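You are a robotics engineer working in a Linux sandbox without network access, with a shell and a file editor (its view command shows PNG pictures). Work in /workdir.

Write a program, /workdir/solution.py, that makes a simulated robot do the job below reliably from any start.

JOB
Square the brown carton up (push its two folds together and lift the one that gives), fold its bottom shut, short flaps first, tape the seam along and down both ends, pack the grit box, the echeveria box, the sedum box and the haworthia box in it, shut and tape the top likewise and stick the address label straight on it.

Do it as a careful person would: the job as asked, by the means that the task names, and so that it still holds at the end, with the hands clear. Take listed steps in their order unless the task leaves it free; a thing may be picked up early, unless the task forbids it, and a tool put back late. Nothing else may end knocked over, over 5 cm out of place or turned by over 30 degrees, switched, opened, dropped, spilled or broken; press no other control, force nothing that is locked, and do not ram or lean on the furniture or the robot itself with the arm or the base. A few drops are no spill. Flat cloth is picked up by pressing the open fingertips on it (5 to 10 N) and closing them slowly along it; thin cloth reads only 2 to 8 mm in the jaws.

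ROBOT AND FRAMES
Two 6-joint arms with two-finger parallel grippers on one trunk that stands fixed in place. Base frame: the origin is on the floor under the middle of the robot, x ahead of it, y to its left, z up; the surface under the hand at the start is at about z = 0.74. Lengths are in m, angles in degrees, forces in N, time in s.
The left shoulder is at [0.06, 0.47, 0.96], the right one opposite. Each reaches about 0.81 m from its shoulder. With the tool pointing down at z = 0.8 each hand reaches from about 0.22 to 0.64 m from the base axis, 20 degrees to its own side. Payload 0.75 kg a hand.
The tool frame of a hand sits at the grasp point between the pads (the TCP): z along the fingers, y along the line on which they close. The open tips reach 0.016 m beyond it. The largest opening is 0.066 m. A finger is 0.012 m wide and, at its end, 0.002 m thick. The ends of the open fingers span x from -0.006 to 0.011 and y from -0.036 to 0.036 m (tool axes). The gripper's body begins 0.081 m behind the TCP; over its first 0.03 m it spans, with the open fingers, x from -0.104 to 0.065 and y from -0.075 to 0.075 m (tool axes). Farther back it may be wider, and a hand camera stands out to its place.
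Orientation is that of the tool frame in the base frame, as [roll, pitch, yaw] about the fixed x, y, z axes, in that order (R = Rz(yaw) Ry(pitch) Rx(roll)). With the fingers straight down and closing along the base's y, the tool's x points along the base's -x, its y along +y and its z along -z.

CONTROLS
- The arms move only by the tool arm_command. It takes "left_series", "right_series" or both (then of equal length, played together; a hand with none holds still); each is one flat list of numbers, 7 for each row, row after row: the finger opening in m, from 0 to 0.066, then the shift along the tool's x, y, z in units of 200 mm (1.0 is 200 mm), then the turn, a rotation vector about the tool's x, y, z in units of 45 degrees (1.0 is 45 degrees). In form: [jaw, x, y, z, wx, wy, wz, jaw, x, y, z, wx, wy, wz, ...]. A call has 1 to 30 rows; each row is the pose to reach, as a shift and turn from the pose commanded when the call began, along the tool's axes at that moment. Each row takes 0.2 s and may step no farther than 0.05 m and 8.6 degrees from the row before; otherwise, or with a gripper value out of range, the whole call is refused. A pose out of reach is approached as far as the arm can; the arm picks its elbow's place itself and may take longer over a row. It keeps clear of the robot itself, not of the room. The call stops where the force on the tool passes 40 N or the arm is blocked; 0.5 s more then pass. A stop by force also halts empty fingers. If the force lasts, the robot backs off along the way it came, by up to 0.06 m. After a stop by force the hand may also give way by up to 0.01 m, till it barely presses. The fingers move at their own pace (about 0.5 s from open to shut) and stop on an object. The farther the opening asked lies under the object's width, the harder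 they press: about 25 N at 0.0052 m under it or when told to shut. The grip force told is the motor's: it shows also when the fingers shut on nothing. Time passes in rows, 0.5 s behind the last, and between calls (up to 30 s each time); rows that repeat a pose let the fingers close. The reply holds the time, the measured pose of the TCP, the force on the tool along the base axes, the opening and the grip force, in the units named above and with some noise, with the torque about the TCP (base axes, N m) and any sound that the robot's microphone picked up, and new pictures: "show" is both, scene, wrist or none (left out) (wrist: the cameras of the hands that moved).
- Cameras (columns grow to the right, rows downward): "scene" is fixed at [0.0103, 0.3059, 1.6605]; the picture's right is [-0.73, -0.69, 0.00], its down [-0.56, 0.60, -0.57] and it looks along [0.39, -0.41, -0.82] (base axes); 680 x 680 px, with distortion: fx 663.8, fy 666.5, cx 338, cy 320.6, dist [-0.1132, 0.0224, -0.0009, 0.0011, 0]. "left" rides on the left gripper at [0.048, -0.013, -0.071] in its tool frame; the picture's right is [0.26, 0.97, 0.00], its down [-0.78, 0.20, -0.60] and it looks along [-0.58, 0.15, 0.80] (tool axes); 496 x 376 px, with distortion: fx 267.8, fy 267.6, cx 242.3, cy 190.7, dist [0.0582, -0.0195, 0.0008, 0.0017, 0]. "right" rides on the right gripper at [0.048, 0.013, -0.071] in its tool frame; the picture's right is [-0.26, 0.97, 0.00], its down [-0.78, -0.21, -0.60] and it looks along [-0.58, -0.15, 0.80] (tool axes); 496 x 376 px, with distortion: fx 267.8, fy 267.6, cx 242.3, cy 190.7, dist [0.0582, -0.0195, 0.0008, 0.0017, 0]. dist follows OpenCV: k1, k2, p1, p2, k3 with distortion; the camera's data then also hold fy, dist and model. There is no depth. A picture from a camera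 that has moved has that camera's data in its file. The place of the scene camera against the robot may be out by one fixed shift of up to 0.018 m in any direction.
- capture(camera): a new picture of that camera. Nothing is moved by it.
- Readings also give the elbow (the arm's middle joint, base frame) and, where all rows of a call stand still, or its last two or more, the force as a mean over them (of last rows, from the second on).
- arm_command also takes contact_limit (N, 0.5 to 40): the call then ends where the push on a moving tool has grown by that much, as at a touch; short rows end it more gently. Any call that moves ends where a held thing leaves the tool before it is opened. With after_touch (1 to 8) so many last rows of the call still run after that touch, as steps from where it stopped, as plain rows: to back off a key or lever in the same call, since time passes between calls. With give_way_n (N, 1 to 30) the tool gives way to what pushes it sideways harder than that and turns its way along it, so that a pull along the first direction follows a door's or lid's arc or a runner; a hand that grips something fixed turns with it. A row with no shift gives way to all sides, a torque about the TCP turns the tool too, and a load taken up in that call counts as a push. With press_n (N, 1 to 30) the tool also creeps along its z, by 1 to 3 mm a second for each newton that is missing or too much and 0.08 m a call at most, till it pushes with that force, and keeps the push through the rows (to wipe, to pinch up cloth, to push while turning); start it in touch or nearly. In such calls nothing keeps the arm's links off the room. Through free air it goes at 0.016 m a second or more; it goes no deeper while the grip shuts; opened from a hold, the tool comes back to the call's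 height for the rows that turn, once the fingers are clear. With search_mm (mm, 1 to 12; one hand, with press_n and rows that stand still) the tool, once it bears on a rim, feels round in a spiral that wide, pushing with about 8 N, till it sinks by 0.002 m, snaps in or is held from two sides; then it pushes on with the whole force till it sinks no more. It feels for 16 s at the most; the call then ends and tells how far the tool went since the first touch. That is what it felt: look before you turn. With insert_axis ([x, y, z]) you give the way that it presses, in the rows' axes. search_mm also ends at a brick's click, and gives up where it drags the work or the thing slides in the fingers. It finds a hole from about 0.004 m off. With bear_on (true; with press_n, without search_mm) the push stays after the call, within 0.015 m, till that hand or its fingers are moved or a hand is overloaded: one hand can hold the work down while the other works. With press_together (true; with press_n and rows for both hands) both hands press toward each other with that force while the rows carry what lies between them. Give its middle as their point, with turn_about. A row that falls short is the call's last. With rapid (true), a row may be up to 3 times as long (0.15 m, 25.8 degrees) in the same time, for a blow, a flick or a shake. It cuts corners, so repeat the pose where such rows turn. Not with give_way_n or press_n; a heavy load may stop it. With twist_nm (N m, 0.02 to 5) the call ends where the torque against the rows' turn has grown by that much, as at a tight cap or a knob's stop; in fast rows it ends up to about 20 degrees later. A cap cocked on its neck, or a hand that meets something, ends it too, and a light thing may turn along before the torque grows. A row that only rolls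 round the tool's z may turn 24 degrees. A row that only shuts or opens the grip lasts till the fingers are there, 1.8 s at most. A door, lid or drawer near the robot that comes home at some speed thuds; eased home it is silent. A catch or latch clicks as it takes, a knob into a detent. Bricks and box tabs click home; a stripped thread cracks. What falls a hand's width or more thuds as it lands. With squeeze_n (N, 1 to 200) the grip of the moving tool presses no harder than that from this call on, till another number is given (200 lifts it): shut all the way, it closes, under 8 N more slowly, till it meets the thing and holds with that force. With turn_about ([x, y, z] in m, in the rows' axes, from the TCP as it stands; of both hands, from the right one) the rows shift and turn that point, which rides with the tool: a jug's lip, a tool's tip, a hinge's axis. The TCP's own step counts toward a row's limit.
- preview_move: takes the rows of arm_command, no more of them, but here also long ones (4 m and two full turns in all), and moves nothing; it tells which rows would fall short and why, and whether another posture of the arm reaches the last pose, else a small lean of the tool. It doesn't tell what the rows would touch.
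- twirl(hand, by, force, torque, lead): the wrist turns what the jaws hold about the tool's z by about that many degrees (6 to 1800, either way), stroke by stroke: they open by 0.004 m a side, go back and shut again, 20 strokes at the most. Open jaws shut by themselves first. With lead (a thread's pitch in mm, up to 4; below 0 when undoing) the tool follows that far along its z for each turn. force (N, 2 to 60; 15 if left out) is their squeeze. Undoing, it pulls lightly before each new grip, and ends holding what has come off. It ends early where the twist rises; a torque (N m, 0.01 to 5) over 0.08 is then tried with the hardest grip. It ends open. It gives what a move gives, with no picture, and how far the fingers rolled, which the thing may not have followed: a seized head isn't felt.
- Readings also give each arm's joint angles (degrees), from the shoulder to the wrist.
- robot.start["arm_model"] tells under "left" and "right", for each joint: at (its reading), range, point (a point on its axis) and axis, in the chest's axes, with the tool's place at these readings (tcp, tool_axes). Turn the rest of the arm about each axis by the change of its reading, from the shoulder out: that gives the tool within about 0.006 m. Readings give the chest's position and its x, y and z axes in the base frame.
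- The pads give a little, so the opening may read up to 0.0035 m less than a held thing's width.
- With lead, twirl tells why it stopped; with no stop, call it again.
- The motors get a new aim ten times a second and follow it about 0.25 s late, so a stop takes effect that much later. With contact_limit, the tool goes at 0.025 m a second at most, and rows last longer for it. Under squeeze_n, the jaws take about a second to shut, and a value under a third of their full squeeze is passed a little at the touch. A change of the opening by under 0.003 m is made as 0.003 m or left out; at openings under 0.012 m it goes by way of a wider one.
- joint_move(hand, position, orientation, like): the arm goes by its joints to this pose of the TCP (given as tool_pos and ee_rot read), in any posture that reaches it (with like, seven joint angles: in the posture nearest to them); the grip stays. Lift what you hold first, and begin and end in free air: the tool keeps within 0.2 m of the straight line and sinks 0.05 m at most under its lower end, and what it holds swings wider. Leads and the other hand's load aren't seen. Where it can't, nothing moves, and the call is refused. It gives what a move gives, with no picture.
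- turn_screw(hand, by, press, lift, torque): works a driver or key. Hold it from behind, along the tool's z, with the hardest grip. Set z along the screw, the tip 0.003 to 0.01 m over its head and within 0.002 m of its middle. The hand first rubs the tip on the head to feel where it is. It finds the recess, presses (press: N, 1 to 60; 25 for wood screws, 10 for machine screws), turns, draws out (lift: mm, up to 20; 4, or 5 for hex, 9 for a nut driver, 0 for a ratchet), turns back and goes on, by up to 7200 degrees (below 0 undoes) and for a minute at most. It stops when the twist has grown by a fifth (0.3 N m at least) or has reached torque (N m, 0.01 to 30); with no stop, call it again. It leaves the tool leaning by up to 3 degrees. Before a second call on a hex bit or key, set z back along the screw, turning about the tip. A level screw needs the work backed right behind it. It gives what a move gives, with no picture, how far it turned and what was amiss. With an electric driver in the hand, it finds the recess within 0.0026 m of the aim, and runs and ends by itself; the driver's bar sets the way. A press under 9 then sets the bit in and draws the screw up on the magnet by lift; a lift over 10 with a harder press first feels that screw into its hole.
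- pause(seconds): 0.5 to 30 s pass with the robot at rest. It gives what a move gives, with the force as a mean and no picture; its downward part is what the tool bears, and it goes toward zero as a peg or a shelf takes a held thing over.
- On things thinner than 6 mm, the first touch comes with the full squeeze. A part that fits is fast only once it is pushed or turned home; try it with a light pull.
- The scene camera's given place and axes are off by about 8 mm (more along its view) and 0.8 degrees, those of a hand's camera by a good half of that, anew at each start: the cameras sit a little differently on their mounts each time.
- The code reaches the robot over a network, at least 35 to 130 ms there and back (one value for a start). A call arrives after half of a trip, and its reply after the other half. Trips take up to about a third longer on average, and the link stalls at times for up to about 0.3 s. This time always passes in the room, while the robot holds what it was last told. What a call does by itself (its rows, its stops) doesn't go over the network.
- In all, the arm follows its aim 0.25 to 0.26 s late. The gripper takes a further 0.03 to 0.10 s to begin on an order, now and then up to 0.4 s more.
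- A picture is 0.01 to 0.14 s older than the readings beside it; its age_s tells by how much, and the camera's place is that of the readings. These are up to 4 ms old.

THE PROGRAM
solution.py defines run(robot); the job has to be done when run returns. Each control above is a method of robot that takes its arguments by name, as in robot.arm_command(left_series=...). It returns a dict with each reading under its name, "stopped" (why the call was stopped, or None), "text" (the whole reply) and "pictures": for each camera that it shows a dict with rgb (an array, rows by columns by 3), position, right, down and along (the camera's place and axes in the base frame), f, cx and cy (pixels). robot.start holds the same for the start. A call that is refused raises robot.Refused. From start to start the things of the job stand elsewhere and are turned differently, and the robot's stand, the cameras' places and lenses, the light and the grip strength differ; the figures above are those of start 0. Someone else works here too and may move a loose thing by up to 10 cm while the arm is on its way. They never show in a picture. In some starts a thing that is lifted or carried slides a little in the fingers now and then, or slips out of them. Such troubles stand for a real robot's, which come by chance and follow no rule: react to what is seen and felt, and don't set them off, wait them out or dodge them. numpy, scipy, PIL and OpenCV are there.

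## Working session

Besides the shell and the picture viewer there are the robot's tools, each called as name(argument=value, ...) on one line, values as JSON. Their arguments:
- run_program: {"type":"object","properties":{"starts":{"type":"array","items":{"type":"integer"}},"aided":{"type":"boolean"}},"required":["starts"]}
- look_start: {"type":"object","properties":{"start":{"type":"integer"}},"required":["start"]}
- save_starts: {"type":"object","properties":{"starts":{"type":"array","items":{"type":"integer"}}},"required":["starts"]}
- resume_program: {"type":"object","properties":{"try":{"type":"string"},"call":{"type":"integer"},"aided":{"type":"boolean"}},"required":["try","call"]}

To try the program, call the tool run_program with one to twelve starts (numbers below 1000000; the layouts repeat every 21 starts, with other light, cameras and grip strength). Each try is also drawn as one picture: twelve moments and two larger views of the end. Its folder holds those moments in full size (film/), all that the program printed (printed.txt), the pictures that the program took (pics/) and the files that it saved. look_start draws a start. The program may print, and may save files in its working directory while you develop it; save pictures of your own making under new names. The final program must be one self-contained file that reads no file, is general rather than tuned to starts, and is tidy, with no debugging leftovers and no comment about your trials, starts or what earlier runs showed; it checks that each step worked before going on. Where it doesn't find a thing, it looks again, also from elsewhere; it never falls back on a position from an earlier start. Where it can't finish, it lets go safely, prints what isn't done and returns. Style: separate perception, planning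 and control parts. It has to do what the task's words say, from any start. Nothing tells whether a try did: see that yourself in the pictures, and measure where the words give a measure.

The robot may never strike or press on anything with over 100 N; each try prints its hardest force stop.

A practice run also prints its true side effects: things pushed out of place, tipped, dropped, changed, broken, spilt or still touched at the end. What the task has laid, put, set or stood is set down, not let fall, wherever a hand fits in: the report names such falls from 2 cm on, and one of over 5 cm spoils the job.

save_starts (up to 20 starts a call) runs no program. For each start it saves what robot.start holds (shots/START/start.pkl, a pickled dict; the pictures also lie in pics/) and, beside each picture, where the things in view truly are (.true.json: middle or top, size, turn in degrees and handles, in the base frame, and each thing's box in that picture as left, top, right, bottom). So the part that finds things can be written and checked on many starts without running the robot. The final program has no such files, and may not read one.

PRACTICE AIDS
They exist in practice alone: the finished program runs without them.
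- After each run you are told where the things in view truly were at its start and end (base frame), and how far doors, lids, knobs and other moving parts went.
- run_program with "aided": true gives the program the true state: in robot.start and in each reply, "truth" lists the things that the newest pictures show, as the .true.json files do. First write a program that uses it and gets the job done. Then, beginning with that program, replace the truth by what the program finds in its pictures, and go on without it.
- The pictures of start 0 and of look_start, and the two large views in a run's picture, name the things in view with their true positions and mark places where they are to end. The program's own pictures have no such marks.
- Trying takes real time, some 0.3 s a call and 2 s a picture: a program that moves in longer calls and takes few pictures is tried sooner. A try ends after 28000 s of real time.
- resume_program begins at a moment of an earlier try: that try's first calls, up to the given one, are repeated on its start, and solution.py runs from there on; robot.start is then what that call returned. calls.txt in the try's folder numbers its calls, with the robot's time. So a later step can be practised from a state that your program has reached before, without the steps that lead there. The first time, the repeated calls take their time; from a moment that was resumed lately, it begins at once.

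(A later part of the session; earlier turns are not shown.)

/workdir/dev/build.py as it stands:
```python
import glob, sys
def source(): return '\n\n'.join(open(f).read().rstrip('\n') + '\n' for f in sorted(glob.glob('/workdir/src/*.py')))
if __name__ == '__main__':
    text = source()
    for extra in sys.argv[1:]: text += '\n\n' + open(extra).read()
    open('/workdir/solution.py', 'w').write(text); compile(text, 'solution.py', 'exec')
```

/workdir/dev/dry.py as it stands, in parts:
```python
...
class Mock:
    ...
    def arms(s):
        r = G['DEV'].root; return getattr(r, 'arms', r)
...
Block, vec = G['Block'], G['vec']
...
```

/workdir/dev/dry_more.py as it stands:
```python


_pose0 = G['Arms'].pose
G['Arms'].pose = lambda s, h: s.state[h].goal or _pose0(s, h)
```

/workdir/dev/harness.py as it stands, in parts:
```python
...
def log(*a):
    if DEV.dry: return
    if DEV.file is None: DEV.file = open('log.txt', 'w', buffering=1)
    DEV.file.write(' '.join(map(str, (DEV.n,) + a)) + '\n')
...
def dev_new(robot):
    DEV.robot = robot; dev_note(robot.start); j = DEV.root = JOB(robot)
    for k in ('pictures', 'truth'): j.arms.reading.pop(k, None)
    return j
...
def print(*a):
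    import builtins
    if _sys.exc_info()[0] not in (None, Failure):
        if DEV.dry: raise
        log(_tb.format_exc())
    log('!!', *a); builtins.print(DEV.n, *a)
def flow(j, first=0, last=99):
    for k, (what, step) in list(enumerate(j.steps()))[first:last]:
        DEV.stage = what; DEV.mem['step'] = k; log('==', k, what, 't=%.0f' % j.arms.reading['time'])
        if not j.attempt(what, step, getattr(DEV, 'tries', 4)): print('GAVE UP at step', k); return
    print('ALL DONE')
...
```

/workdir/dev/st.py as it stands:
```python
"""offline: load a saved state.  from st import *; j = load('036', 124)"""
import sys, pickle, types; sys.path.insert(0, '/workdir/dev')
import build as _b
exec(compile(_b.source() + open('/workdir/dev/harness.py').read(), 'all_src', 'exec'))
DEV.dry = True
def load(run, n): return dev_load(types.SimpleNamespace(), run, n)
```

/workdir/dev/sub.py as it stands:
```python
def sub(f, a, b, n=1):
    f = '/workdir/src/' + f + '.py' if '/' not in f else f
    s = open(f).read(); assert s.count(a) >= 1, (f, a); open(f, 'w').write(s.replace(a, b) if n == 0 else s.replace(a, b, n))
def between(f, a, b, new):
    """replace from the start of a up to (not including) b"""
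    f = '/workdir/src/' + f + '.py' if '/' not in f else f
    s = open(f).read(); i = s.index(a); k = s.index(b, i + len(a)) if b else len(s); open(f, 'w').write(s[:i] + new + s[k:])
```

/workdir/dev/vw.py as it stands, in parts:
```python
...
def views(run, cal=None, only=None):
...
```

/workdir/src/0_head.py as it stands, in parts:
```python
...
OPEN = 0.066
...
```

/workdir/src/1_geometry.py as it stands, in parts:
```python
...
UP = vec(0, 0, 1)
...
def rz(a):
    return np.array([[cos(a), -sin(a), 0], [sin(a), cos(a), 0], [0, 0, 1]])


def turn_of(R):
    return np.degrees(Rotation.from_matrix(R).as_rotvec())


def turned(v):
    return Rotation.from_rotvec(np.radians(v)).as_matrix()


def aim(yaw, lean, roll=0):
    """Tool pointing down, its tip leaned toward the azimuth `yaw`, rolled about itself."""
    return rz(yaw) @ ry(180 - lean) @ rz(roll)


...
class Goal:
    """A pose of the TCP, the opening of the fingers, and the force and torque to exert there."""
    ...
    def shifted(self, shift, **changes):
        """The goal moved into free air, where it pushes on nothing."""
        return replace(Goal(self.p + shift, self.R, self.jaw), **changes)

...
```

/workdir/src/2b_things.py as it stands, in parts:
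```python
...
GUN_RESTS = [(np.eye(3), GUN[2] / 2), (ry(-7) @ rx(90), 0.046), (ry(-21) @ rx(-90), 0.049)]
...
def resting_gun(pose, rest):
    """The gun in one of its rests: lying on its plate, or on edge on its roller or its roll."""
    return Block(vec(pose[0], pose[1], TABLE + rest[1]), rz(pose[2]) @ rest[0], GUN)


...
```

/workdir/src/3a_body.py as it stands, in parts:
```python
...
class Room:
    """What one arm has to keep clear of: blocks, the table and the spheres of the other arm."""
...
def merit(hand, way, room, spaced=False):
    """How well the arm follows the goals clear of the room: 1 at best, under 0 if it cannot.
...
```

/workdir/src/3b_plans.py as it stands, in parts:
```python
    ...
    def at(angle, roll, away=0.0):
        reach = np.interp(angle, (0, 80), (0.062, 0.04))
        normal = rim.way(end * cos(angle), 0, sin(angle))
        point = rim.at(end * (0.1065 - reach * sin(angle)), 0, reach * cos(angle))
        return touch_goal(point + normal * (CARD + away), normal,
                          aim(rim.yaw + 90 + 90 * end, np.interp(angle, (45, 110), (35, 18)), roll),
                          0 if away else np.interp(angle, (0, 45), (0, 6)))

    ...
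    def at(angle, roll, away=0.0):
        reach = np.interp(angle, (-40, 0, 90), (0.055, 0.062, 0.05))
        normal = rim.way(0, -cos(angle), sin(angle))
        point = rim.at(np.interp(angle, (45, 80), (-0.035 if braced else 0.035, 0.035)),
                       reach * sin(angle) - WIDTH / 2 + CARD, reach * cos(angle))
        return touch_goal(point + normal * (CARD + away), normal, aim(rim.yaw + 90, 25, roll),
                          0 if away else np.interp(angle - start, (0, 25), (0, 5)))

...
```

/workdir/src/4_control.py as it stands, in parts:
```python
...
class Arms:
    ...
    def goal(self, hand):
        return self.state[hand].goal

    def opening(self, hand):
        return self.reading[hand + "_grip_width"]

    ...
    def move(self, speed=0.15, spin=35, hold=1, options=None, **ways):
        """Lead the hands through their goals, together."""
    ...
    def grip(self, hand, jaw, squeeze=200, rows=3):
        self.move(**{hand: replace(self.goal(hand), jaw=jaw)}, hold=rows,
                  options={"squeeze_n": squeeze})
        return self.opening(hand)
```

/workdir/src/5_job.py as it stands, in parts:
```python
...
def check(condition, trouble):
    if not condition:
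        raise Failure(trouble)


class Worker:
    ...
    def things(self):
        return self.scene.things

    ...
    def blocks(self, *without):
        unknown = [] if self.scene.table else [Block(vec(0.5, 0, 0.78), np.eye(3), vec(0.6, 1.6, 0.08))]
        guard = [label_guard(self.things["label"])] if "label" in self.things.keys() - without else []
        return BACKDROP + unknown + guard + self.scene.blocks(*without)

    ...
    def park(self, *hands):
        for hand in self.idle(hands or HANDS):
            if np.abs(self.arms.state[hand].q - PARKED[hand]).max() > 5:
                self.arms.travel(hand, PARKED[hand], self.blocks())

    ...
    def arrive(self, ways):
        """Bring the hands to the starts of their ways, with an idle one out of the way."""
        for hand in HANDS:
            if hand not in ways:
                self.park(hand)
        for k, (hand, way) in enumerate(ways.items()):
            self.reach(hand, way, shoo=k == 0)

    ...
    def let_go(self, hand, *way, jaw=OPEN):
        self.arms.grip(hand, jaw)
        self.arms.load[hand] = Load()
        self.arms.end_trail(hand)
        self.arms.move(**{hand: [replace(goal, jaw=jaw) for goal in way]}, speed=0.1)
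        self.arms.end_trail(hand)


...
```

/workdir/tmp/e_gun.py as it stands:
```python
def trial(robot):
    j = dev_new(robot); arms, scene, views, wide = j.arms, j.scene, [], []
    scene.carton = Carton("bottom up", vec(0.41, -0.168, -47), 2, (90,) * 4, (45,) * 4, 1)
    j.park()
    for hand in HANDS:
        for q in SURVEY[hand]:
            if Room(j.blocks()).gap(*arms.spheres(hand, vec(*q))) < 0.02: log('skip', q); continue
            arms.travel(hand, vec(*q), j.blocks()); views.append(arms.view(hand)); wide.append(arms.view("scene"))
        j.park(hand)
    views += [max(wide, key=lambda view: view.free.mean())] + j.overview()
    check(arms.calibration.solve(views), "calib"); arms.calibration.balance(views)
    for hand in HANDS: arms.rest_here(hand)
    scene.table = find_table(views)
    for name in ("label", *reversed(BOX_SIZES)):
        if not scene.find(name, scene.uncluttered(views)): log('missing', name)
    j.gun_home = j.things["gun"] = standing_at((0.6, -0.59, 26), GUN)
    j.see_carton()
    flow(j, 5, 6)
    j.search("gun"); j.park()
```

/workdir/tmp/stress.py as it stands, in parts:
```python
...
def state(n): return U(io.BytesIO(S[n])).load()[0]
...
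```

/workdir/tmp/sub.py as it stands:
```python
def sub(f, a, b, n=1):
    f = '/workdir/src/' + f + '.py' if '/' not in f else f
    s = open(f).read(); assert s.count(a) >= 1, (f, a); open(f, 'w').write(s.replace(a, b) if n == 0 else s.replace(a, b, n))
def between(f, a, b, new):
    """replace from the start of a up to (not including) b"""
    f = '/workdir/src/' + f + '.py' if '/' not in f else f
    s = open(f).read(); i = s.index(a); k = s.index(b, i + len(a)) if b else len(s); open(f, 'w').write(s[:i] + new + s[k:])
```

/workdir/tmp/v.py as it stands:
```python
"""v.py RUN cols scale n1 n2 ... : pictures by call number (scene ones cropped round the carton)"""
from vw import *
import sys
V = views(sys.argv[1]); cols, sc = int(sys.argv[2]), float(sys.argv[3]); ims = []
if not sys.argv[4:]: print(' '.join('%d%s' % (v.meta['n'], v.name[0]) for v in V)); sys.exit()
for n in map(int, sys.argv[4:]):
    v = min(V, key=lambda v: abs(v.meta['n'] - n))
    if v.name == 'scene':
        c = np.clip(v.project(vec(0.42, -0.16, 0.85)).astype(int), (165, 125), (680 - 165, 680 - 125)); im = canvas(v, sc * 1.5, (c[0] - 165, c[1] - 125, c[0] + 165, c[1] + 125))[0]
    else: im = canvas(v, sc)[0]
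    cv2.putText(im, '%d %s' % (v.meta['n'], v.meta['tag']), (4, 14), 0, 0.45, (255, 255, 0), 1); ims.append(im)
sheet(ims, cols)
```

```bash
cd /workdir && grep -v "see \(grit\|eche\|sedum\|hawo\|label\|gun\)\|find_label\|REFUSED" runs/087_start96/log.txt | sed -E 's/\| \[.*//' | cut -c1-170 | tail -45
```

```text
69    MOVED brown carton [0.352, -0.216, 0.864] -49.0 -> [0.414, -0.141, 0.864] -49.0 tilt 90 since 68 hand 0.24
73    MOVED brown carton [0.415, -0.14, 0.864] -50.0 -> [0.489, -0.058, 0.881] -74.0 tilt 97 since 72 hand 0.14
76 skip (35, 45, 65, 70, 60, 50)
77    MOVED brown carton [0.489, -0.058, 0.881] -74.0 -> [0.488, -0.065, 0.864] -71.0 tilt 90 since 76 hand 0.22
77    MOVED grit box [0.367, 0.151, 0.756] -27.0 -> [0.368, 0.167, 0.756] -36.0 tilt 0 since 76 hand 0.22
81    MOVED carton leaflet [0.785, -0.215, 0.873] -72.0 -> [0.806, -0.216, 0.873] -77.0 tilt 0 since 76 hand 0.40
115    MOVED brown carton [0.485, -0.066, 0.864] -71.0 -> [0.45, -0.079, 0.862] -72.0 tilt 89 since 114 hand 0.15
119    MOVED brown carton [0.45, -0.079, 0.862] -72.0 -> [0.513, -0.076, 0.875] -66.0 tilt 94 since 118 hand 0.27
120    MOVED brown carton [0.513, -0.076, 0.875] -66.0 -> [0.497, -0.079, 0.864] -67.0 tilt 90 since 119 hand 0.35
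159    MOVED red tape gun [0.305, -0.507, 1.09] 179.0 -> [0.258, -0.33, 1.116] -140.0 tilt 1 since 158 hand 0.22
162    find_carton [566 -39] -65.1 skew 2 flaps [90. 90. 90. 90.] sure 1.52 
167    MOVED red tape gun [0.258, -0.33, 1.118] -140.0 -> [0.307, -0.188, 1.101] -128.0 tilt 1 since 166 hand 0.20
168    MOVED red tape gun [0.307, -0.188, 1.101] -128.0 -> [0.295, -0.038, 1.032] -116.0 tilt 1 since 167 hand 0.21
174    MOVED red tape gun [0.295, -0.037, 1.032] -116.0 -> [0.322, -0.178, 1.016] -137.0 tilt 13 since 173 hand 0.11
175    MOVED red tape gun [0.322, -0.178, 1.016] -137.0 -> [0.282, -0.308, 1.0] -160.0 tilt 26 since 174 hand 0.10
178    MOVED red tape gun [0.281, -0.309, 1.0] -160.0 -> [0.364, -0.468, 0.98] -148.0 tilt 20 since 177 hand 0.16
179    MOVED red tape gun [0.364, -0.468, 0.98] -148.0 -> [0.364, -0.647, 0.967] -135.0 tilt 20 since 178 hand 0.14
182    MOVED red tape gun [0.364, -0.647, 0.966] -135.0 -> [0.298, -0.544, 0.989] 170.0 tilt 31 since 181 hand 0.12
185    MOVED red tape gun [0.298, -0.544, 0.989] 170.0 -> [0.308, -0.517, 1.084] 180.0 tilt 0 since 184 hand 0.12
201 == 5 see the tape gun home t=881
202    MOVED red tape gun [0.309, -0.517, 1.086] 180.0 -> [0.382, -0.564, 1.042] 168.0 tilt 1 since 201 hand 0.12
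205    find_gun [558 -620] 172.2 up 0.00 0.99 sure 1.77 true [[0.382, -0.564, 1.042], 168.0, 1] 0.2s
207    MOVED red tape gun [0.382, -0.564, 1.042] 168.0 -> [0.487, -0.561, 0.904] 165.0 tilt 10 since 206 hand 0.20
208    MOVED red tape gun [0.487, -0.561, 0.904] 165.0 -> [0.488, -0.561, 0.847] 165.0 tilt 9 since 207 hand 0.07
209 fetch_gun R e[0 0 0] F[1 -1 -2] w22 
211 fetch_gun R e[-1 1 -1] F[0 0 -1] w22 
212    MOVED red tape gun [0.488, -0.561, 0.846] 165.0 -> [0.475, -0.657, 0.844] 165.0 tilt 10 since 211 hand 0.09
213 fetch_gun R e[-1 3 -2] F[-7 2 -3] w22 
215 let_go R e[0 3 -3] F[-7 3 -4] w22 
216    MOVED red tape gun [0.475, -0.658, 0.844] 165.0 -> [0.474, -0.658, 0.898] 166.0 tilt 11 since 215 hand 0.07
217 let_go R e[-2 3 -9] F[0 1 -8] w22 
218    MOVED red tape gun [0.474, -0.658, 0.898] 166.0 -> [0.469, -0.616, 0.769] 150.0 tilt 0 since 217 hand 0.05
218    ODD arm_command {'heard': 'thud'}
223    find_gun [469 -617] 152.0 up 1.00 0.00 sure 1.71 true [[0.469, -0.616, 0.769], 150.0, 0] 0.1s
228 fetch_gun R e[1 -1 3] F[0 0 2] w45 
230 fetch_gun R e[1 0 3] F[0 1 4] w22 
231    MOVED red tape gun [0.468, -0.617, 0.769] 150.0 -> [0.54, -0.604, 0.769] 85.0 tilt 0 since 230 hand 0.10
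232    MOVED red tape gun [0.54, -0.604, 0.769] 85.0 -> [0.604, -0.6, 0.769] 25.0 tilt 0 since 231 hand 0.04
233 fetch_gun R e[-1 -7 2] F[6 -4 1] w22 
235 let_go R e[0 -2 2] F[2 -2 -1] w45 
237 let_go R e[-2 -1 -2] F[1 -1 -3] w45 
244    find_gun [605 -599] 26.0 up 1.00 0.00 sure 1.83 true [[0.604, -0.6, 0.769], 25.0, 0] 0.2s
244 !! ALL DONE
248    find_gun [605 -599] 26.3 up 1.00 0.00 sure 1.82 true [[0.604, -0.6, 0.769], 25.0, 0] 0.2s
249 !! end at call 249 real 376 s
```

View /workdir/runs/087_start96/film.png

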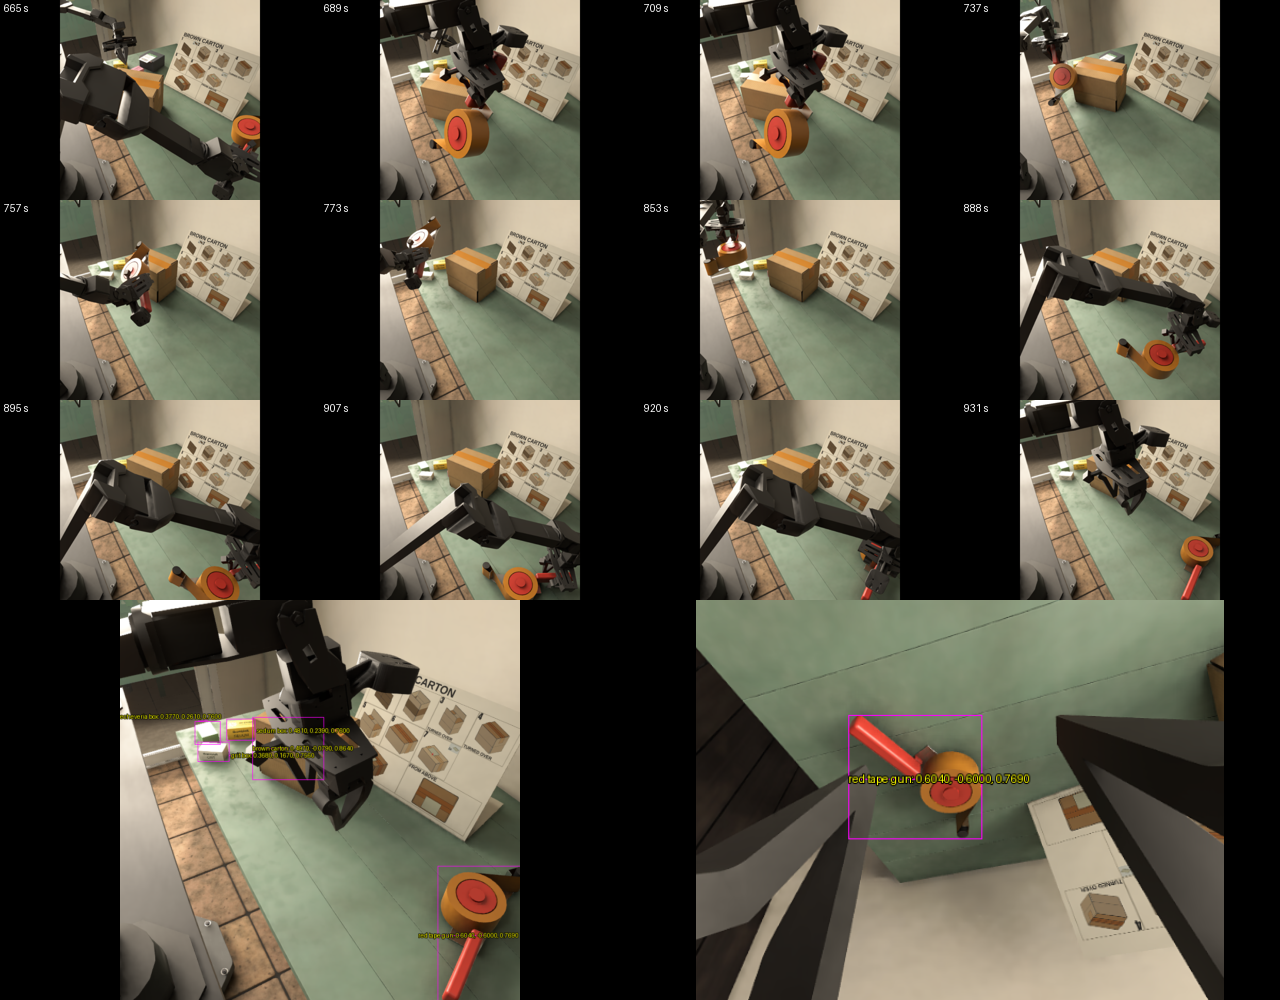

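```bash
cd /workdir && ./py - <<'E'
from sub import *
sub('/workdir/tmp/e_gun.py', "    j.park()\n    for hand", "    check(arms.opening('right') < 0.005, 'gun still held')\n    arms.state['right'].sent.jaw = arms.state['right'].goal.jaw = 0.0; arms.move(right=arms.goal('right').shifted(0.1 * UP), speed=0.08)\n    j.park(); arms.grip('right', OPEN); arms.grip('left', OPEN)\n    for hand")
E
python3 dev/build.py dev/harness.py tmp/e_gun.py
```

```text
(no output)
```

resume_program(try="085_start96", call=453, aided=true)

```text
start 96: the program ran to its end; ended at 668 s after 0 calls; force stops 0; side effects: post gun is still touched; picture: runs/088_start96/film.png
truly, at the start (base frame, m): grit box middle [0.367, 0.151, 0.756], turned -27.0 degrees; brown carton inside top [0.449, -0.165, 0.818], turned -99.0 degrees; echeveria box middle [0.391, 0.046, 0.76], turned 121.0 degrees; sedum box middle [0.481, 0.239, 0.76], turned -19.0 degrees; haworthia box middle [0.533, 0.013, 0.76], turned 23.0 degrees; address label middle [0.629, 0.142, 0.815], turned -68.0 degrees; brown carton left bottom flap middle [0.415, -0.123, 0.748], turned to 0.0 degrees (shut 90.0, open 0.0); brown carton front bottom flap middle [0.405, -0.157, 0.742], turned to 0.0 degrees (shut 90.0, open 0.0); brown carton back bottom flap middle [0.381, -0.305, 0.751], turned to 0.0 degrees (shut 90.0, open 0.0); brown carton left wall middle [0.496, -0.137, 0.748], turned to 2.0 degrees (shut 90.0, open 0.0); brown carton right bottom flap middle [0.379, -0.341, 0.744], turned to -0.0 degrees (shut 90.0, open 0.0); brown carton back wall middle [0.466, -0.319, 0.751], turned to 178.0 degrees (shut 90.0, open 0.0); brown carton left top flap middle [0.578, -0.15, 0.748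], turned to 0.0 degrees (shut 90.0, open 0.0); brown carton right wall middle [0.46, -0.354, 0.744], turned to 2.0 degrees (shut 90.0, open 0.0); brown carton front top flap middle [0.576, -0.186, 0.742], turned to 0.0 degrees (shut 90.0, open 0.0); label feeder middle [0.66, 0.155, 0.777], turned -68.0 degrees
truly, at the end (base frame, m): brown carton middle [0.356, -0.222, 0.864], turned -47.0 degrees; grit box middle [0.367, 0.151, 0.756], turned -27.0 degrees; brown carton inside top [0.411, -0.17, 0.906], turned -47.0 degrees; echeveria box middle [0.377, 0.261, 0.76], turned 90.0 degrees; sedum box middle [0.481, 0.239, 0.76], turned -19.0 degrees; haworthia box middle [0.529, 0.108, 0.76], turned 14.0 degrees; address label middle [0.629, 0.142, 0.815], turned -68.0 degrees; red tape gun middle [0.595, -0.585, 0.782], turned 18.0 degrees; brown carton back bottom flap middle [0.435, -0.138, 0.912], turned to 90.3 degrees (shut 90.0, open 0.0); brown carton left bottom flap middle [0.36, -0.113, 0.908], turned to 90.0 degrees (shut 90.0, open 0.0); brown carton back wall middle [0.463, -0.112, 0.864], turned to 87.7 degrees (shut 90.0, open 0.0); brown carton left wall middle [0.332, -0.086, 0.864], turned to 92.3 degrees (shut 90.0, open 0.0); brown carton front bottom flap middle [0.383, -0.196, 0.912], turned to 90.3 degrees (shut 90.0, open 0.0); brown carton right bottom flap middle [0.459, -0.222, 0.908], turned to 90.0 degrees (shut 90.0, open 0.0); brown carton back top flap middle [0.463, -0.112, 0.778], turned to 0.7 degrees (shut 90.0, open 0.0); brown carton right wall middle [0.486, -0.248, 0.864], turned to 92.3 degrees (shut 90.0, open 0.0)
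truly, parts that move: brown carton left bottom flap turns from 90 (shut) to 0 (open) degrees: 0 at the start, 0 to 90 on the way, 90 at the end; brown carton front bottom flap turns from 90 (shut) to 0 (open) degrees: 0 at the start, 0 to 90.3 on the way, 90.3 at the end; brown carton back bottom flap turns from 90 (shut) to 0 (open) degrees: 0 at the start, 0 to 90.3 on the way, 90.3 at the end; brown carton left wall turns from 90 (shut) to 0 (open) degrees: 2 at the start, 2 to 92.3 on the way, 92.3 at the end; brown carton right bottom flap turns from 90 (shut) to 0 (open) degrees: -0 at the start, -0 to 90 on the way, 90 at the end; brown carton back wall turns from 90 (shut) to 0 (open) degrees: 178 at the start, 87.7 to 178 on the way, 87.7 at the end; brown carton left top flap turns from 90 (shut) to 0 (open) degrees: 0 at the start, 0 to 0 on the way, 0 at the end; brown carton right wall turns from 90 (shut) to 0 (open) degrees: 2 at the start, 2 to 92.3 on the way, 92.3 at the end
0 FAILED in  Failure('gun still held')
0 end at call 0 real 0 s
```

```bash
cd /workdir && cat > tmp/e_gun.py <<'E'
def trial(robot):
    j = dev_new(robot); arms = j.arms
    flow(j, 0, 1)
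    home = j.things["gun"]
    for k, (rest, dyaw, rise) in enumerate([(1, -15, 0.02), (2, 20, 0.02), (1, 30, 0.03), (2, -20, 0.02), (1, 0, 0.025)]):
        gun = j.things["gun"]; room = Room(j.blocks("gun"))
        place = resting_gun((gun.centre[0] - 0.02, gun.centre[1] - 0.02, gun.yaw + dyaw), GUN_RESTS[rest])
        def way(lean, roll, part):
            grip = Goal(gun.at(-0.04, -0.017, -0.002), aim(gun.yaw, lean, roll), 0.045)
            R = rz(place.yaw) @ turned(part * turn_of(GUN_RESTS[rest][0]))
            end = Goal(place.centre + rise * UP + R @ vec(-0.04, -0.017, -0.002), R @ gun.R.T @ grip.R, 0.0)
            return [grip.shifted(0.06 * UP), grip, grip.shifted(0.06 * UP, jaw=0.0), end.shifted(0.05 * UP), end]
        ways = [way(l, r, p) for p in (0.85, 0.75, 0.65) for l in (30, 20, 40, 10) for r in (180, 0)]
        w = next((w for w in ways if merit("right", w, room) > 0), None)
        if w is None: log('no way', k); continue
        j.arrive({"right": w}); arms.move(right=w[1], speed=0.08); arms.grip("right", 0.0, rows=5)
        arms.move(right=w[2:], speed=0.06); j.let_go("right", w[-1].shifted(-0.05 * w[-1].R[:, 2] + 0.01 * UP), w[-1].shifted(-0.05 * w[-1].R[:, 2] + 0.08 * UP))
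        j.park(); j.gun_home = home; log('== TEST', k, rest)
        flow(j, 5, 6)
        j.park()
E
python3 dev/build.py dev/harness.py tmp/e_gun.py; python3 dev/dry.py 19 2>&1 | tail -4
```

```text
                    ~~~~~~~~~~~~~~~^^^^^^^^^^^^^^^^^^^^^^^^^^^^^^^^^
  File "/workdir/solution.py", line 2096, in states_for
    raise Failure(f"the {hand} arm cannot reach {np.round(goal.p, 3)}")
<run_path>.Failure: the right arm cannot reach [ 0.475 -0.585  0.836]
```

run_program(starts=[12,19,5], aided=true)

```text
start 12: the program ran to its end; ended at 262 s after 245 calls; force stops 0; side effects: post gun is still touched; picture: runs/089_start12/film.png
truly, at the start (base frame, m): brown carton middle [0.49, -0.172, 0.742], turned -99.0 degrees; grit box middle [0.367, 0.151, 0.756], turned -27.0 degrees; brown carton inside top [0.449, -0.165, 0.818], turned -99.0 degrees; echeveria box middle [0.391, 0.046, 0.76], turned 121.0 degrees; sedum box middle [0.481, 0.239, 0.76], turned -19.0 degrees; haworthia box middle [0.533, 0.013, 0.76], turned 23.0 degrees; address label middle [0.629, 0.142, 0.815], turned -68.0 degrees; brown carton left bottom flap middle [0.415, -0.123, 0.748], turned to 0.0 degrees (shut 90.0, open 0.0); brown carton front bottom flap middle [0.405, -0.157, 0.742], turned to 0.0 degrees (shut 90.0, open 0.0); brown carton back bottom flap middle [0.381, -0.305, 0.751], turned to 0.0 degrees (shut 90.0, open 0.0); brown carton left wall middle [0.496, -0.137, 0.748], turned to 2.0 degrees (shut 90.0, open 0.0); brown carton right bottom flap middle [0.379, -0.341, 0.744], turned to -0.0 degrees (shut 90.0, open 0.0); label feeder middle [0.66, 0.155, 0.777], turned -68.0 degrees; brown carton back wall middle [0.466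, -0.319, 0.751], turned to 178.0 degrees (shut 90.0, open 0.0); brown carton left top flap middle [0.578, -0.15, 0.748], turned to 0.0 degrees (shut 90.0, open 0.0)
truly, at the end (base frame, m): grit box middle [0.367, 0.151, 0.756], turned -27.0 degrees; brown carton inside top [0.449, -0.165, 0.818], turned -99.0 degrees; echeveria box middle [0.391, 0.046, 0.76], turned 121.0 degrees; sedum box middle [0.481, 0.239, 0.76], turned -19.0 degrees; haworthia box middle [0.533, 0.013, 0.76], turned 23.0 degrees; address label middle [0.629, 0.142, 0.815], turned -68.0 degrees; red tape gun middle [0.58, -0.596, 0.82], turned 12.0 degrees; brown carton right top flap middle [0.542, -0.368, 0.744], turned to -0.0 degrees (shut 90.0, open 0.0); brown carton back top flap middle [0.551, -0.334, 0.751], turned to 0.0 degrees (shut 90.0, open 0.0); brown carton back wall middle [0.466, -0.319, 0.751], turned to 178.0 degrees (shut 90.0, open 0.0); brown carton right bottom flap middle [0.379, -0.341, 0.744], turned to -0.0 degrees (shut 90.0, open 0.0); brown carton back bottom flap middle [0.381, -0.305, 0.751], turned to 0.0 degrees (shut 90.0, open 0.0); brown carton front top flap middle [0.576, -0.186, 0.742], turned to 0.0 degrees (shut 90.0, open 0.0)
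truly, parts that move: brown carton left bottom flap turns from 90 (shut) to 0 (open) degrees: 0 at the start, 0 to 0 on the way, 0 at the end; brown carton front bottom flap turns from 90 (shut) to 0 (open) degrees: 0 at the start, 0 to 0 on the way, 0 at the end; brown carton back bottom flap turns from 90 (shut) to 0 (open) degrees: 0 at the start, 0 to 0 on the way, 0 at the end; brown carton left wall turns from 90 (shut) to 0 (open) degrees: 2 at the start, 2 to 2 on the way, 2 at the end; brown carton right bottom flap turns from 90 (shut) to 0 (open) degrees: -0 at the start, -0 to -0 on the way, -0 at the end; brown carton back wall turns from 90 (shut) to 0 (open) degrees: 178 at the start, 178 to 178 on the way, 178 at the end; brown carton left top flap turns from 90 (shut) to 0 (open) degrees: 0 at the start, 0 to 0 on the way, 0 at the end; brown carton right wall turns from 90 (shut) to 0 (open) degrees: 2 at the start, 2 to 2 on the way, 2 at the end
153 ALL DONE
192 ALL DONE
235 ALL DONE
245 FAILED in see the tape gun home Failure('a move was stopped: right hand out of reach, approached as far as the arm can')
245 end at call 245 real 263 s

start 19: the program ran to its end; ended at 233 s after 205 calls; force stops 0; side effects: post gun is still touched; picture: runs/089_start19/film.png
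truly, at the start (base frame, m): brown carton middle [0.48, -0.155, 0.742], turned -90.0 degrees; grit box middle [0.416, 0.211, 0.756], turned -53.0 degrees; brown carton inside top [0.438, -0.155, 0.818], turned -90.0 degrees; echeveria box middle [0.547, 0.202, 0.76], turned -17.0 degrees; sedum box middle [0.357, 0.067, 0.76], turned -28.0 degrees; haworthia box middle [0.499, 0.05, 0.76], turned 24.0 degrees; address label middle [0.628, 0.07, 0.815], turned -90.0 degrees; brown carton front bottom flap middle [0.394, -0.155, 0.742], turned to 0.0 degrees (shut 90.0, open 0.0); brown carton left bottom flap middle [0.398, -0.12, 0.748], turned to 0.0 degrees (shut 90.0, open 0.0); brown carton back bottom flap middle [0.394, -0.305, 0.751], turned to 0.0 degrees (shut 90.0, open 0.0); brown carton left wall middle [0.48, -0.12, 0.748], turned to 2.0 degrees (shut 90.0, open 0.0); brown carton back wall middle [0.48, -0.305, 0.751], turned to 178.0 degrees (shut 90.0, open 0.0); brown carton right bottom flap middle [0.397, -0.34, 0.744], turned to -0.0 degrees (shut 90.0, open 0.0); brown carton right wall middle [0.48, -0.34, 0.744], turned to 2.0 degrees (shut 90.0, open 0.0); brown carton left top flap middle [0.562, -0.12, 0.748], turned to 0.0 degrees (shut 90.0, open 0.0); brown carton front top flap middle [0.566, -0.155, 0.742], turned to 0.0 degrees (shut 90.0, open 0.0)
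truly, at the end (base frame, m): grit box middle [0.416, 0.211, 0.756], turned -53.0 degrees; brown carton inside top [0.438, -0.155, 0.818], turned -90.0 degrees; echeveria box middle [0.547, 0.202, 0.76], turned -17.0 degrees; sedum box middle [0.357, 0.067, 0.76], turned -28.0 degrees; haworthia box middle [0.499, 0.05, 0.76], turned 24.0 degrees; address label middle [0.628, 0.07, 0.815], turned -90.0 degrees; red tape gun middle [0.512, -0.557, 0.821], turned 10.0 degrees; brown carton right wall middle [0.48, -0.34, 0.744], turned to 2.0 degrees (shut 90.0, open 0.0); brown carton right top flap middle [0.562, -0.34, 0.744], turned to -0.0 degrees (shut 90.0, open 0.0); brown carton back wall middle [0.48, -0.305, 0.751], turned to 178.0 degrees (shut 90.0, open 0.0); brown carton back bottom flap middle [0.394, -0.305, 0.751], turned to 0.0 degrees (shut 90.0, open 0.0); brown carton back top flap middle [0.566, -0.305, 0.751], turned to 0.0 degrees (shut 90.0, open 0.0); brown carton front bottom flap middle [0.394, -0.155, 0.742], turned to 0.0 degrees (shut 90.0, open 0.0); brown carton front top flap middle [0.566, -0.155, 0.742], turned to 0.0 degrees (shut 90.0, open 0.0)
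truly, parts that move: brown carton front bottom flap turns from 90 (shut) to 0 (open) degrees: 0 at the start, 0 to 0 on the way, 0 at the end; brown carton left bottom flap turns from 90 (shut) to 0 (open) degrees: 0 at the start, 0 to 0 on the way, 0 at the end; brown carton back bottom flap turns from 90 (shut) to 0 (open) degrees: 0 at the start, 0 to 0 on the way, 0 at the end; brown carton left wall turns from 90 (shut) to 0 (open) degrees: 2 at the start, 2 to 2 on the way, 2 at the end; brown carton back wall turns from 90 (shut) to 0 (open) degrees: 178 at the start, 178 to 178 on the way, 178 at the end; brown carton right bottom flap turns from 90 (shut) to 0 (open) degrees: -0 at the start, -0 to -0 on the way, -0 at the end; brown carton right wall turns from 90 (shut) to 0 (open) degrees: 2 at the start, 2 to 2 on the way, 2 at the end; brown carton left top flap turns from 90 (shut) to 0 (open) degrees: 0 at the start, 0 to 0 on the way, 0 at the end
153 ALL DONE
194 ALL DONE
205 FAILED in see the tape gun home Failure('a move was stopped: right hand out of reach, approached as far as the arm can')
205 end at call 205 real 231 s

start 5: the program ran to its end; ended at 604 s after 609 calls; force stops 1, the hardest at 40 N; side effects: post gun is still touched; picture: runs/089_start5/film.png
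truly, at the start (base frame, m): grit box middle [0.529, 0.253, 0.756], turned 47.0 degrees; brown carton inside top [0.438, -0.105, 0.818], turned -90.0 degrees; echeveria box middle [0.355, 0.061, 0.76], turned -24.0 degrees; sedum box middle [0.396, 0.205, 0.76], turned 85.0 degrees; haworthia box middle [0.532, 0.089, 0.76], turned 101.0 degrees; address label middle [0.628, 0.12, 0.815], turned -90.0 degrees; brown carton left bottom flap middle [0.398, -0.07, 0.748], turned to 0.0 degrees (shut 90.0, open 0.0); brown carton front bottom flap middle [0.394, -0.105, 0.742], turned to 0.0 degrees (shut 90.0, open 0.0); label feeder middle [0.661, 0.12, 0.777], turned -90.0 degrees; brown carton left wall middle [0.48, -0.07, 0.748], turned to 2.0 degrees (shut 90.0, open 0.0); brown carton back bottom flap middle [0.394, -0.255, 0.751], turned to 0.0 degrees (shut 90.0, open 0.0); brown carton right bottom flap middle [0.397, -0.29, 0.744], turned to -0.0 degrees (shut 90.0, open 0.0); brown carton back wall middle [0.48, -0.255, 0.751], turned to 178.0 degrees (shut 90.0, open 0.0); brown carton left top flap middle [0.562, -0.07, 0.748], turned to 0.0 degrees (shut 90.0, open 0.0); brown carton front top flap middle [0.566, -0.105, 0.742], turned to 0.0 degrees (shut 90.0, open 0.0); brown carton right wall middle [0.48, -0.29, 0.744], turned to 2.0 degrees (shut 90.0, open 0.0)
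truly, at the end (base frame, m): brown carton middle [0.48, -0.105, 0.742], turned -90.0 degrees; grit box middle [0.529, 0.253, 0.756], turned 47.0 degrees; brown carton inside top [0.438, -0.105, 0.818], turned -90.0 degrees; echeveria box middle [0.355, 0.061, 0.76], turned -24.0 degrees; sedum box middle [0.396, 0.205, 0.76], turned 85.0 degrees; haworthia box middle [0.532, 0.089, 0.76], turned 101.0 degrees; address label middle [0.628, 0.12, 0.815], turned -90.0 degrees; red tape gun middle [0.361, -0.565, 0.789], turned -66.0 degrees; brown carton right wall middle [0.48, -0.29, 0.744], turned to 2.0 degrees (shut 90.0, open 0.0); brown carton right top flap middle [0.562, -0.29, 0.744], turned to -0.0 degrees (shut 90.0, open 0.0); brown carton right bottom flap middle [0.397, -0.29, 0.744], turned to -0.0 degrees (shut 90.0, open 0.0); brown carton back wall middle [0.48, -0.255, 0.751], turned to 178.0 degrees (shut 90.0, open 0.0); brown carton back top flap middle [0.566, -0.255, 0.751], turned to 0.0 degrees (shut 90.0, open 0.0); brown carton back bottom flap middle [0.394, -0.255, 0.751], turned to 0.0 degrees (shut 90.0, open 0.0); brown carton front top flap middle [0.566, -0.105, 0.742], turned to 0.0 degrees (shut 90.0, open 0.0); brown carton front bottom flap middle [0.394, -0.105, 0.742], turned to 0.0 degrees (shut 90.0, open 0.0)
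truly, parts that move: brown carton left bottom flap turns from 90 (shut) to 0 (open) degrees: 0 at the start, 0 to 0 on the way, 0 at the end; brown carton front bottom flap turns from 90 (shut) to 0 (open) degrees: 0 at the start, 0 to 0 on the way, 0 at the end; brown carton left wall turns from 90 (shut) to 0 (open) degrees: 2 at the start, 2 to 2 on the way, 2 at the end; brown carton back bottom flap turns from 90 (shut) to 0 (open) degrees: 0 at the start, 0 to 0 on the way, 0 at the end; brown carton right bottom flap turns from 90 (shut) to 0 (open) degrees: -0 at the start, -0 to -0 on the way, -0 at the end; brown carton back wall turns from 90 (shut) to 0 (open) degrees: 178 at the start, 178 to 178 on the way, 178 at the end; brown carton left top flap turns from 90 (shut) to 0 (open) degrees: 0 at the start, 0 to 0 on the way, 0 at the end; brown carton front top flap turns from 90 (shut) to 0 (open) degrees: 0 at the start, 0 to 0 on the way, 0 at the end
153 ALL DONE
195 ALL DONE
301 Could not see the tape gun home: the gun cannot be found.
402 Could not see the tape gun home: the gun cannot be found.
503 Could not see the tape gun home: the gun cannot be found.
604 Could not see the tape gun home: the gun cannot be found.
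604 GAVE UP at step 5
609 FAILED in see the tape gun home Failure('a move was stopped: stopped in row 4 (right hand): the force on the tool passed its limit at 40 N (the readings are from after the stop); the
609 end at call 609 real 532 s
```

```bash
cd /workdir && for s in 12 19 5; do echo "#### $s"; awk '$1>=153' runs/089_start$s/log.txt | grep "find_gun\|TEST\|fetch_gun\|!!\|no way\|MOVED red" | sed -E 's/\| \[.*//; s/ +/ /g' | cut -c1-150 | awk '{ if ($2=="MOVED") {m=$0} else { if (m && $2!="find_gun") print m; m=""; print } }' | head -34; done
```

```text
#### 12
153 find_gun [592 -587] 19.0 up 1.00 0.00 sure 1.71 true [[0.591, -0.587, 0.769], 18.0, 0] 1.8s
153 !! ALL DONE
163 MOVED red tape gun [0.567, -0.605, 0.799] 5.0 -> [0.565, -0.569, 0.769] 10.0 tilt 0 since 162 hand 0.04
169 == TEST 0 1
173 find_gun [565 -569] 10.5 up 1.00 0.00 sure 1.57 true [[0.565, -0.569, 0.769], 10.0, 0] 0.3s
178 fetch_gun R e[0 -1 -1] F[-3 3 3] w44 
180 fetch_gun R e[1 0 -2] F[-3 1 4] w22 
181 MOVED red tape gun [0.565, -0.568, 0.769] 10.0 -> [0.589, -0.583, 0.769] 19.0 tilt 0 since 180 hand 0.06
182 fetch_gun R e[-2 3 -1] F[-5 3 1] w22 
192 find_gun [590 -584] 19.5 up 1.00 0.00 sure 1.57 true [[0.589, -0.583, 0.769], 19.0, 0] 0.4s
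192 !! ALL DONE
210 MOVED red tape gun [0.542, -0.587, 0.821] 43.0 -> [0.577, -0.586, 0.769] 45.0 tilt 0 since 209 hand 0.09
212 == TEST 1 2
216 find_gun [578 -587] 45.2 up 1.00 0.00 sure 1.54 true [[0.577, -0.586, 0.769], 45.0, 0] 0.4s
221 fetch_gun R e[0 -1 3] F[-4 4 2] w45 
223 fetch_gun R e[1 -1 2] F[-5 4 2] w22 
224 MOVED red tape gun [0.578, -0.587, 0.769] 46.0 -> [0.591, -0.589, 0.769] 20.0 tilt 0 since 223 hand 0.05
225 fetch_gun R e[0 -5 2] F[3 -3 -2] w22 
235 find_gun [592 -591] 20.8 up 1.00 0.00 sure 1.59 true [[0.591, -0.589, 0.769], 20.0, 0] 0.4s
235 !! ALL DONE
236 no way 2
244 MOVED red tape gun [0.592, -0.592, 0.769] 21.0 -> [0.58, -0.596, 0.82] 12.0 tilt 24 since 243 hand 0.08
245 !! FAILED in see the tape gun home Failure('a move was stopped: right hand out of reach, approached as far as the arm can')
245 !! end at call 245 real 263 s
#### 19
153 find_gun [516 -556] 10.0 up 1.00 0.00 sure 1.65 true [[0.519, -0.556, 0.769], 10.0, 0] 7.1s
153 !! ALL DONE
163 MOVED red tape gun [0.503, -0.563, 0.806] 15.0 -> [0.488, -0.526, 0.769] 27.0 tilt 0 since 162 hand 0.05
169 == TEST 0 1
173 find_gun [484 -525] 27.0 up 1.00 0.00 sure 1.55 true [[0.488, -0.526, 0.769], 27.0, 0] 0.3s
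179 fetch_gun R e[1 0 0] F[-1 2 3] w45 
181 fetch_gun R e[1 0 0] F[-2 2 4] w22 
182 MOVED red tape gun [0.488, -0.526, 0.769] 27.0 -> [0.517, -0.553, 0.769] 11.0 tilt 0 since 181 hand 0.06
183 fetch_gun R e[-1 2 0] F[0 -1 -1] w22 
194 find_gun [514 -552] 11.0 up 1.00 0.00 sure 1.53 true [[0.517, -0.553, 0.769], 11.0, 0] 1.0s
194 !! ALL DONE
204 MOVED red tape gun [0.517, -0.554, 0.769] 11.0 -> [0.512, -0.557, 0.821] 10.0 tilt 15 since 203 hand 0.08
205 !! FAILED in see the tape gun home Failure('a move was stopped: right hand out of reach, approached as far as the arm can')
205 !! end at call 205 real 231 s
#### 5
153 find_gun [518 -508] 10.2 up 1.00 0.00 sure 1.41 true [[0.519, -0.506, 0.769], 10.0, 0] 8.1s
153 !! ALL DONE
164 MOVED red tape gun [0.497, -0.521, 0.802] -1.0 -> [0.497, -0.466, 0.769] 8.0 tilt 0 since 163 hand 0.04
170 == TEST 0 1
174 find_gun [496 -468] 8.0 up 1.00 0.00 sure 1.38 true [[0.497, -0.466, 0.769], 8.0, 0] 0.3s
180 fetch_gun R e[1 1 -1] F[-2 0 4] w45 
182 fetch_gun R e[2 0 -1] F[-2 1 1] w22 
183 MOVED red tape gun [0.497, -0.466, 0.769] 8.0 -> [0.517, -0.502, 0.769] 11.0 tilt 0 since 182 hand 0.08
184 fetch_gun R e[0 3 -1] F[-3 2 2] w22 
195 find_gun [516 -504] 11.2 up 1.00 0.00 sure 1.36 true [[0.517, -0.502, 0.769], 11.0, 0] 0.6s
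195 !! ALL DONE
212 MOVED red tape gun [0.368, -0.633, 0.843] -57.0 -> [0.36, -0.565, 0.789] -66.0 tilt 90 since 211 hand 0.28
212 == TEST 1 2
216 find_gun [252 -443] 137.5 up 0.00 0.99 sure 0.88 true [[0.36, -0.565, 0.789], -66.0, 90] 0.3s
244 find_gun [362 -573] -64.5 up 0.00 0.99 sure 0.79 true [[0.36, -0.565, 0.789], -66.0, 90] 1.6s
273 find_gun [388 -581] -66.0 up 1.00 0.00 sure -0.44 true [[0.36, -0.565, 0.789], -66.0, 90] 2.2s
301 find_gun [360 -568] -64.5 up 0.00 0.99 sure 0.29 true [[0.36, -0.565, 0.789], -66.0, 90] 2.2s
301 !! Could not see the tape gun home: the gun cannot be found.
314 find_gun [248 -449] 141.2 up 0.00 0.99 sure 0.94 true [[0.36, -0.565, 0.789], -66.0, 90] 0.3s
345 find_gun [407 -688] 110.5 up 0.00 -0.93 sure 0.99 true [[0.36, -0.565, 0.789], -66.0, 90] 1.5s
374 find_gun [383 -575] -67.5 up 1.00 0.00 sure -0.49 true [[0.36, -0.565, 0.789], -66.0, 90] 1.6s
402 find_gun [361 -567] -66.0 up 0.00 -0.93 sure 0.26 true [[0.36, -0.565, 0.789], -66.0, 90] 1.4s
402 !! Could not see the tape gun home: the gun cannot be found.
415 find_gun [219 -507] 169.5 up 0.00 0.99 sure 0.90 true [[0.36, -0.565, 0.789], -66.0, 90] 0.3s
446 find_gun [359 -569] -64.5 up 0.00 0.99 sure 0.83 true [[0.36, -0.565, 0.789], -66.0, 90] 1.6s
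475 find_gun [404 -595] -64.5 up 1.00 0.00 sure -0.48 true [[0.36, -0.565, 0.789], -66.0, 90] 1.7s
503 find_gun [422 -684] 124.8 up 0.00 -0.93 sure 0.52 true [[0.36, -0.565, 0.789], -66.0, 90] 1.3s
503 !! Could not see the tape gun home: the gun cannot be found.
516 find_gun [246 -448] 141.5 up 0.00 0.99 sure 0.99 true [[0.36, -0.565, 0.789], -66.0, 90] 0.2s
547 find_gun [412 -689] 116.7 up 0.00 -0.93 sure 0.98 true [[0.36, -0.565, 0.789], -66.0, 90] 1.5s
576 find_gun [390 -606] -70.5 up 1.00 0.00 sure -0.40 true [[0.36, -0.565, 0.789], -66.0, 90] 2.5s
604 find_gun [380 -610] -63.5 up 0.00 0.99 sure 0.26 true [[0.36, -0.565, 0.789], -66.0, 90] 1.7s
604 !! Could not see the tape gun home: the gun cannot be found.
604 !! GAVE UP at step 5
```

```bash
cd /workdir && cat dev/vw.py; cat tmp/v2.py | head -20; ./py - <<'E'
import pickle
x, V = pickle.load(open('/workdir/runs/089_start5/views.pkl','rb'))
print([(v['n'], v['name'][0]) for v in V if 212 < v['n'] < 302 and not v['quick']])
E
```

```text
"""load the views of a run: V = views('042') -> list of View with .meta, calibrated"""
from st import *
import glob, pickle, os
def views(run, cal=None, only=None):
    d = '/workdir/runs/' + run if os.path.isdir('/workdir/runs/' + run) else glob.glob('/workdir/runs/%s*' % run)[0]; x, M = pickle.load(open(d + '/views.pkl', 'rb'))
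    F = sorted(glob.glob(d + '/pics/*.png'), key=lambda f: int(f.split('/')[-1].split('_')[0])); ims = {}
    for f in F:
        im = cv2.imread(f)[..., ::-1].copy(); ims.setdefault(int(im.astype(np.int64).sum()), (im, f))
    C = Calibration(); C.x = x if cal is None else cal; out = []
    for m in M:
        if m['sum'] not in ims or only and not only(m): continue
        K = m['K']; pic = dict(rgb=ims[m['sum']][0], position=m['told'][0], right=m['told'][1][0], down=m['told'][1][1], along=m['told'][1][2], f=K[0, 0], fy=K[1, 1], cx=K[0, 2], cy=K[1, 2], dist=m['dist'])
        v = View(m['name'], pic, None if m['name'] == 'scene' else m['read'][m['name']]); C.place(v)
        v.meta = m; v.file = ims[m['sum']][1]; v.q = {h: m['read'][h] + C.offsets(h) for h in HANDS}; hide_robot(v, v.q, m['jaw']); out.append(v)
    if len({v.name for v in out}) == 3: C.balance([v for c in C.casts for v in [v for v in out if v.name == c][:12]]); [C.place(v) for v in out]
    global CAL; CAL = C
    return out
def sheet(ims, cols, name='/workdir/tmp/m.png'):
    H = max(i.shape[0] for i in ims); W = max(i.shape[1] for i in ims); M = np.zeros(((len(ims) + cols - 1) // cols * H, cols * W, 3), np.uint8)
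    for k, im in enumerate(ims): M[k // cols * H:k // cols * H + im.shape[0], k % cols * W:k % cols * W + im.shape[1]] = im
    cv2.imwrite(name, M[..., ::-1])
def canvas(v, s=1.0, box=None):
    x0, y0, x1, y1 = box or (0, 0, v.rgb.shape[1], v.rgb.shape[0])
    im = cv2.resize(v.rgb[y0:y1, x0:x1], None, fx=s, fy=s, interpolation=cv2.INTER_CUBIC if s >= 1 else cv2.INTER_AREA)
    return im, lambda P: ((v.project(P) - (x0, y0) + 0.5) * s - 0.5)
def dots(im, px, col, r=1):
    for p in np.reshape(px, (-1, 2)):
        if np.abs(p).max() < 5000: cv2.circle(im, (int(p[0] * 8), int(p[1] * 8)), int(r * 8), col, -1, cv2.LINE_AA, 3)
"""v2.py RUN cols scale n1 n2 ... : like v.py, loading only those"""
from vw import *
import sys
N = list(map(int, sys.argv[4:])); V = views(sys.argv[1], only=lambda m: min(abs(m['n'] - n) for n in N) < 3); cols, sc = int(sys.argv[2]), float(sys.argv[3]); ims = []
for n in N:
    v = min(V, key=lambda v: abs(v.meta['n'] - n))
    if v.name == 'scene':
        c = np.clip(v.project(vec(0.42, -0.16, 0.85)).astype(int), (165, 125), (680 - 165, 680 - 125)); im = canvas(v, sc * 1.5, (c[0] - 165, c[1] - 125, c[0] + 165, c[1] + 125))[0]
    else: im = canvas(v, sc)[0]
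    cv2.putText(im, '%d %s' % (v.meta['n'], v.meta['tag']), (4, 14), 0, 0.45, (255, 255, 0), 1); ims.append(im)
sheet(ims, cols)
[(215, 'r'), (216, 's'), (220, 'r'), (224, 'r'), (227, 'r'), (233, 'l'), (236, 'l'), (240, 'l'), (244, 's'), (248, 'r'), (252, 'r'), (255, 'r'), (262, 'l'), (265, 'l'), (269, 'l'), (273, 's'), (277, 'r'), (281, 'r'), (284, 'r'), (290, 'l'), (293, 'l'), (297, 'l'), (301, 's')]
```

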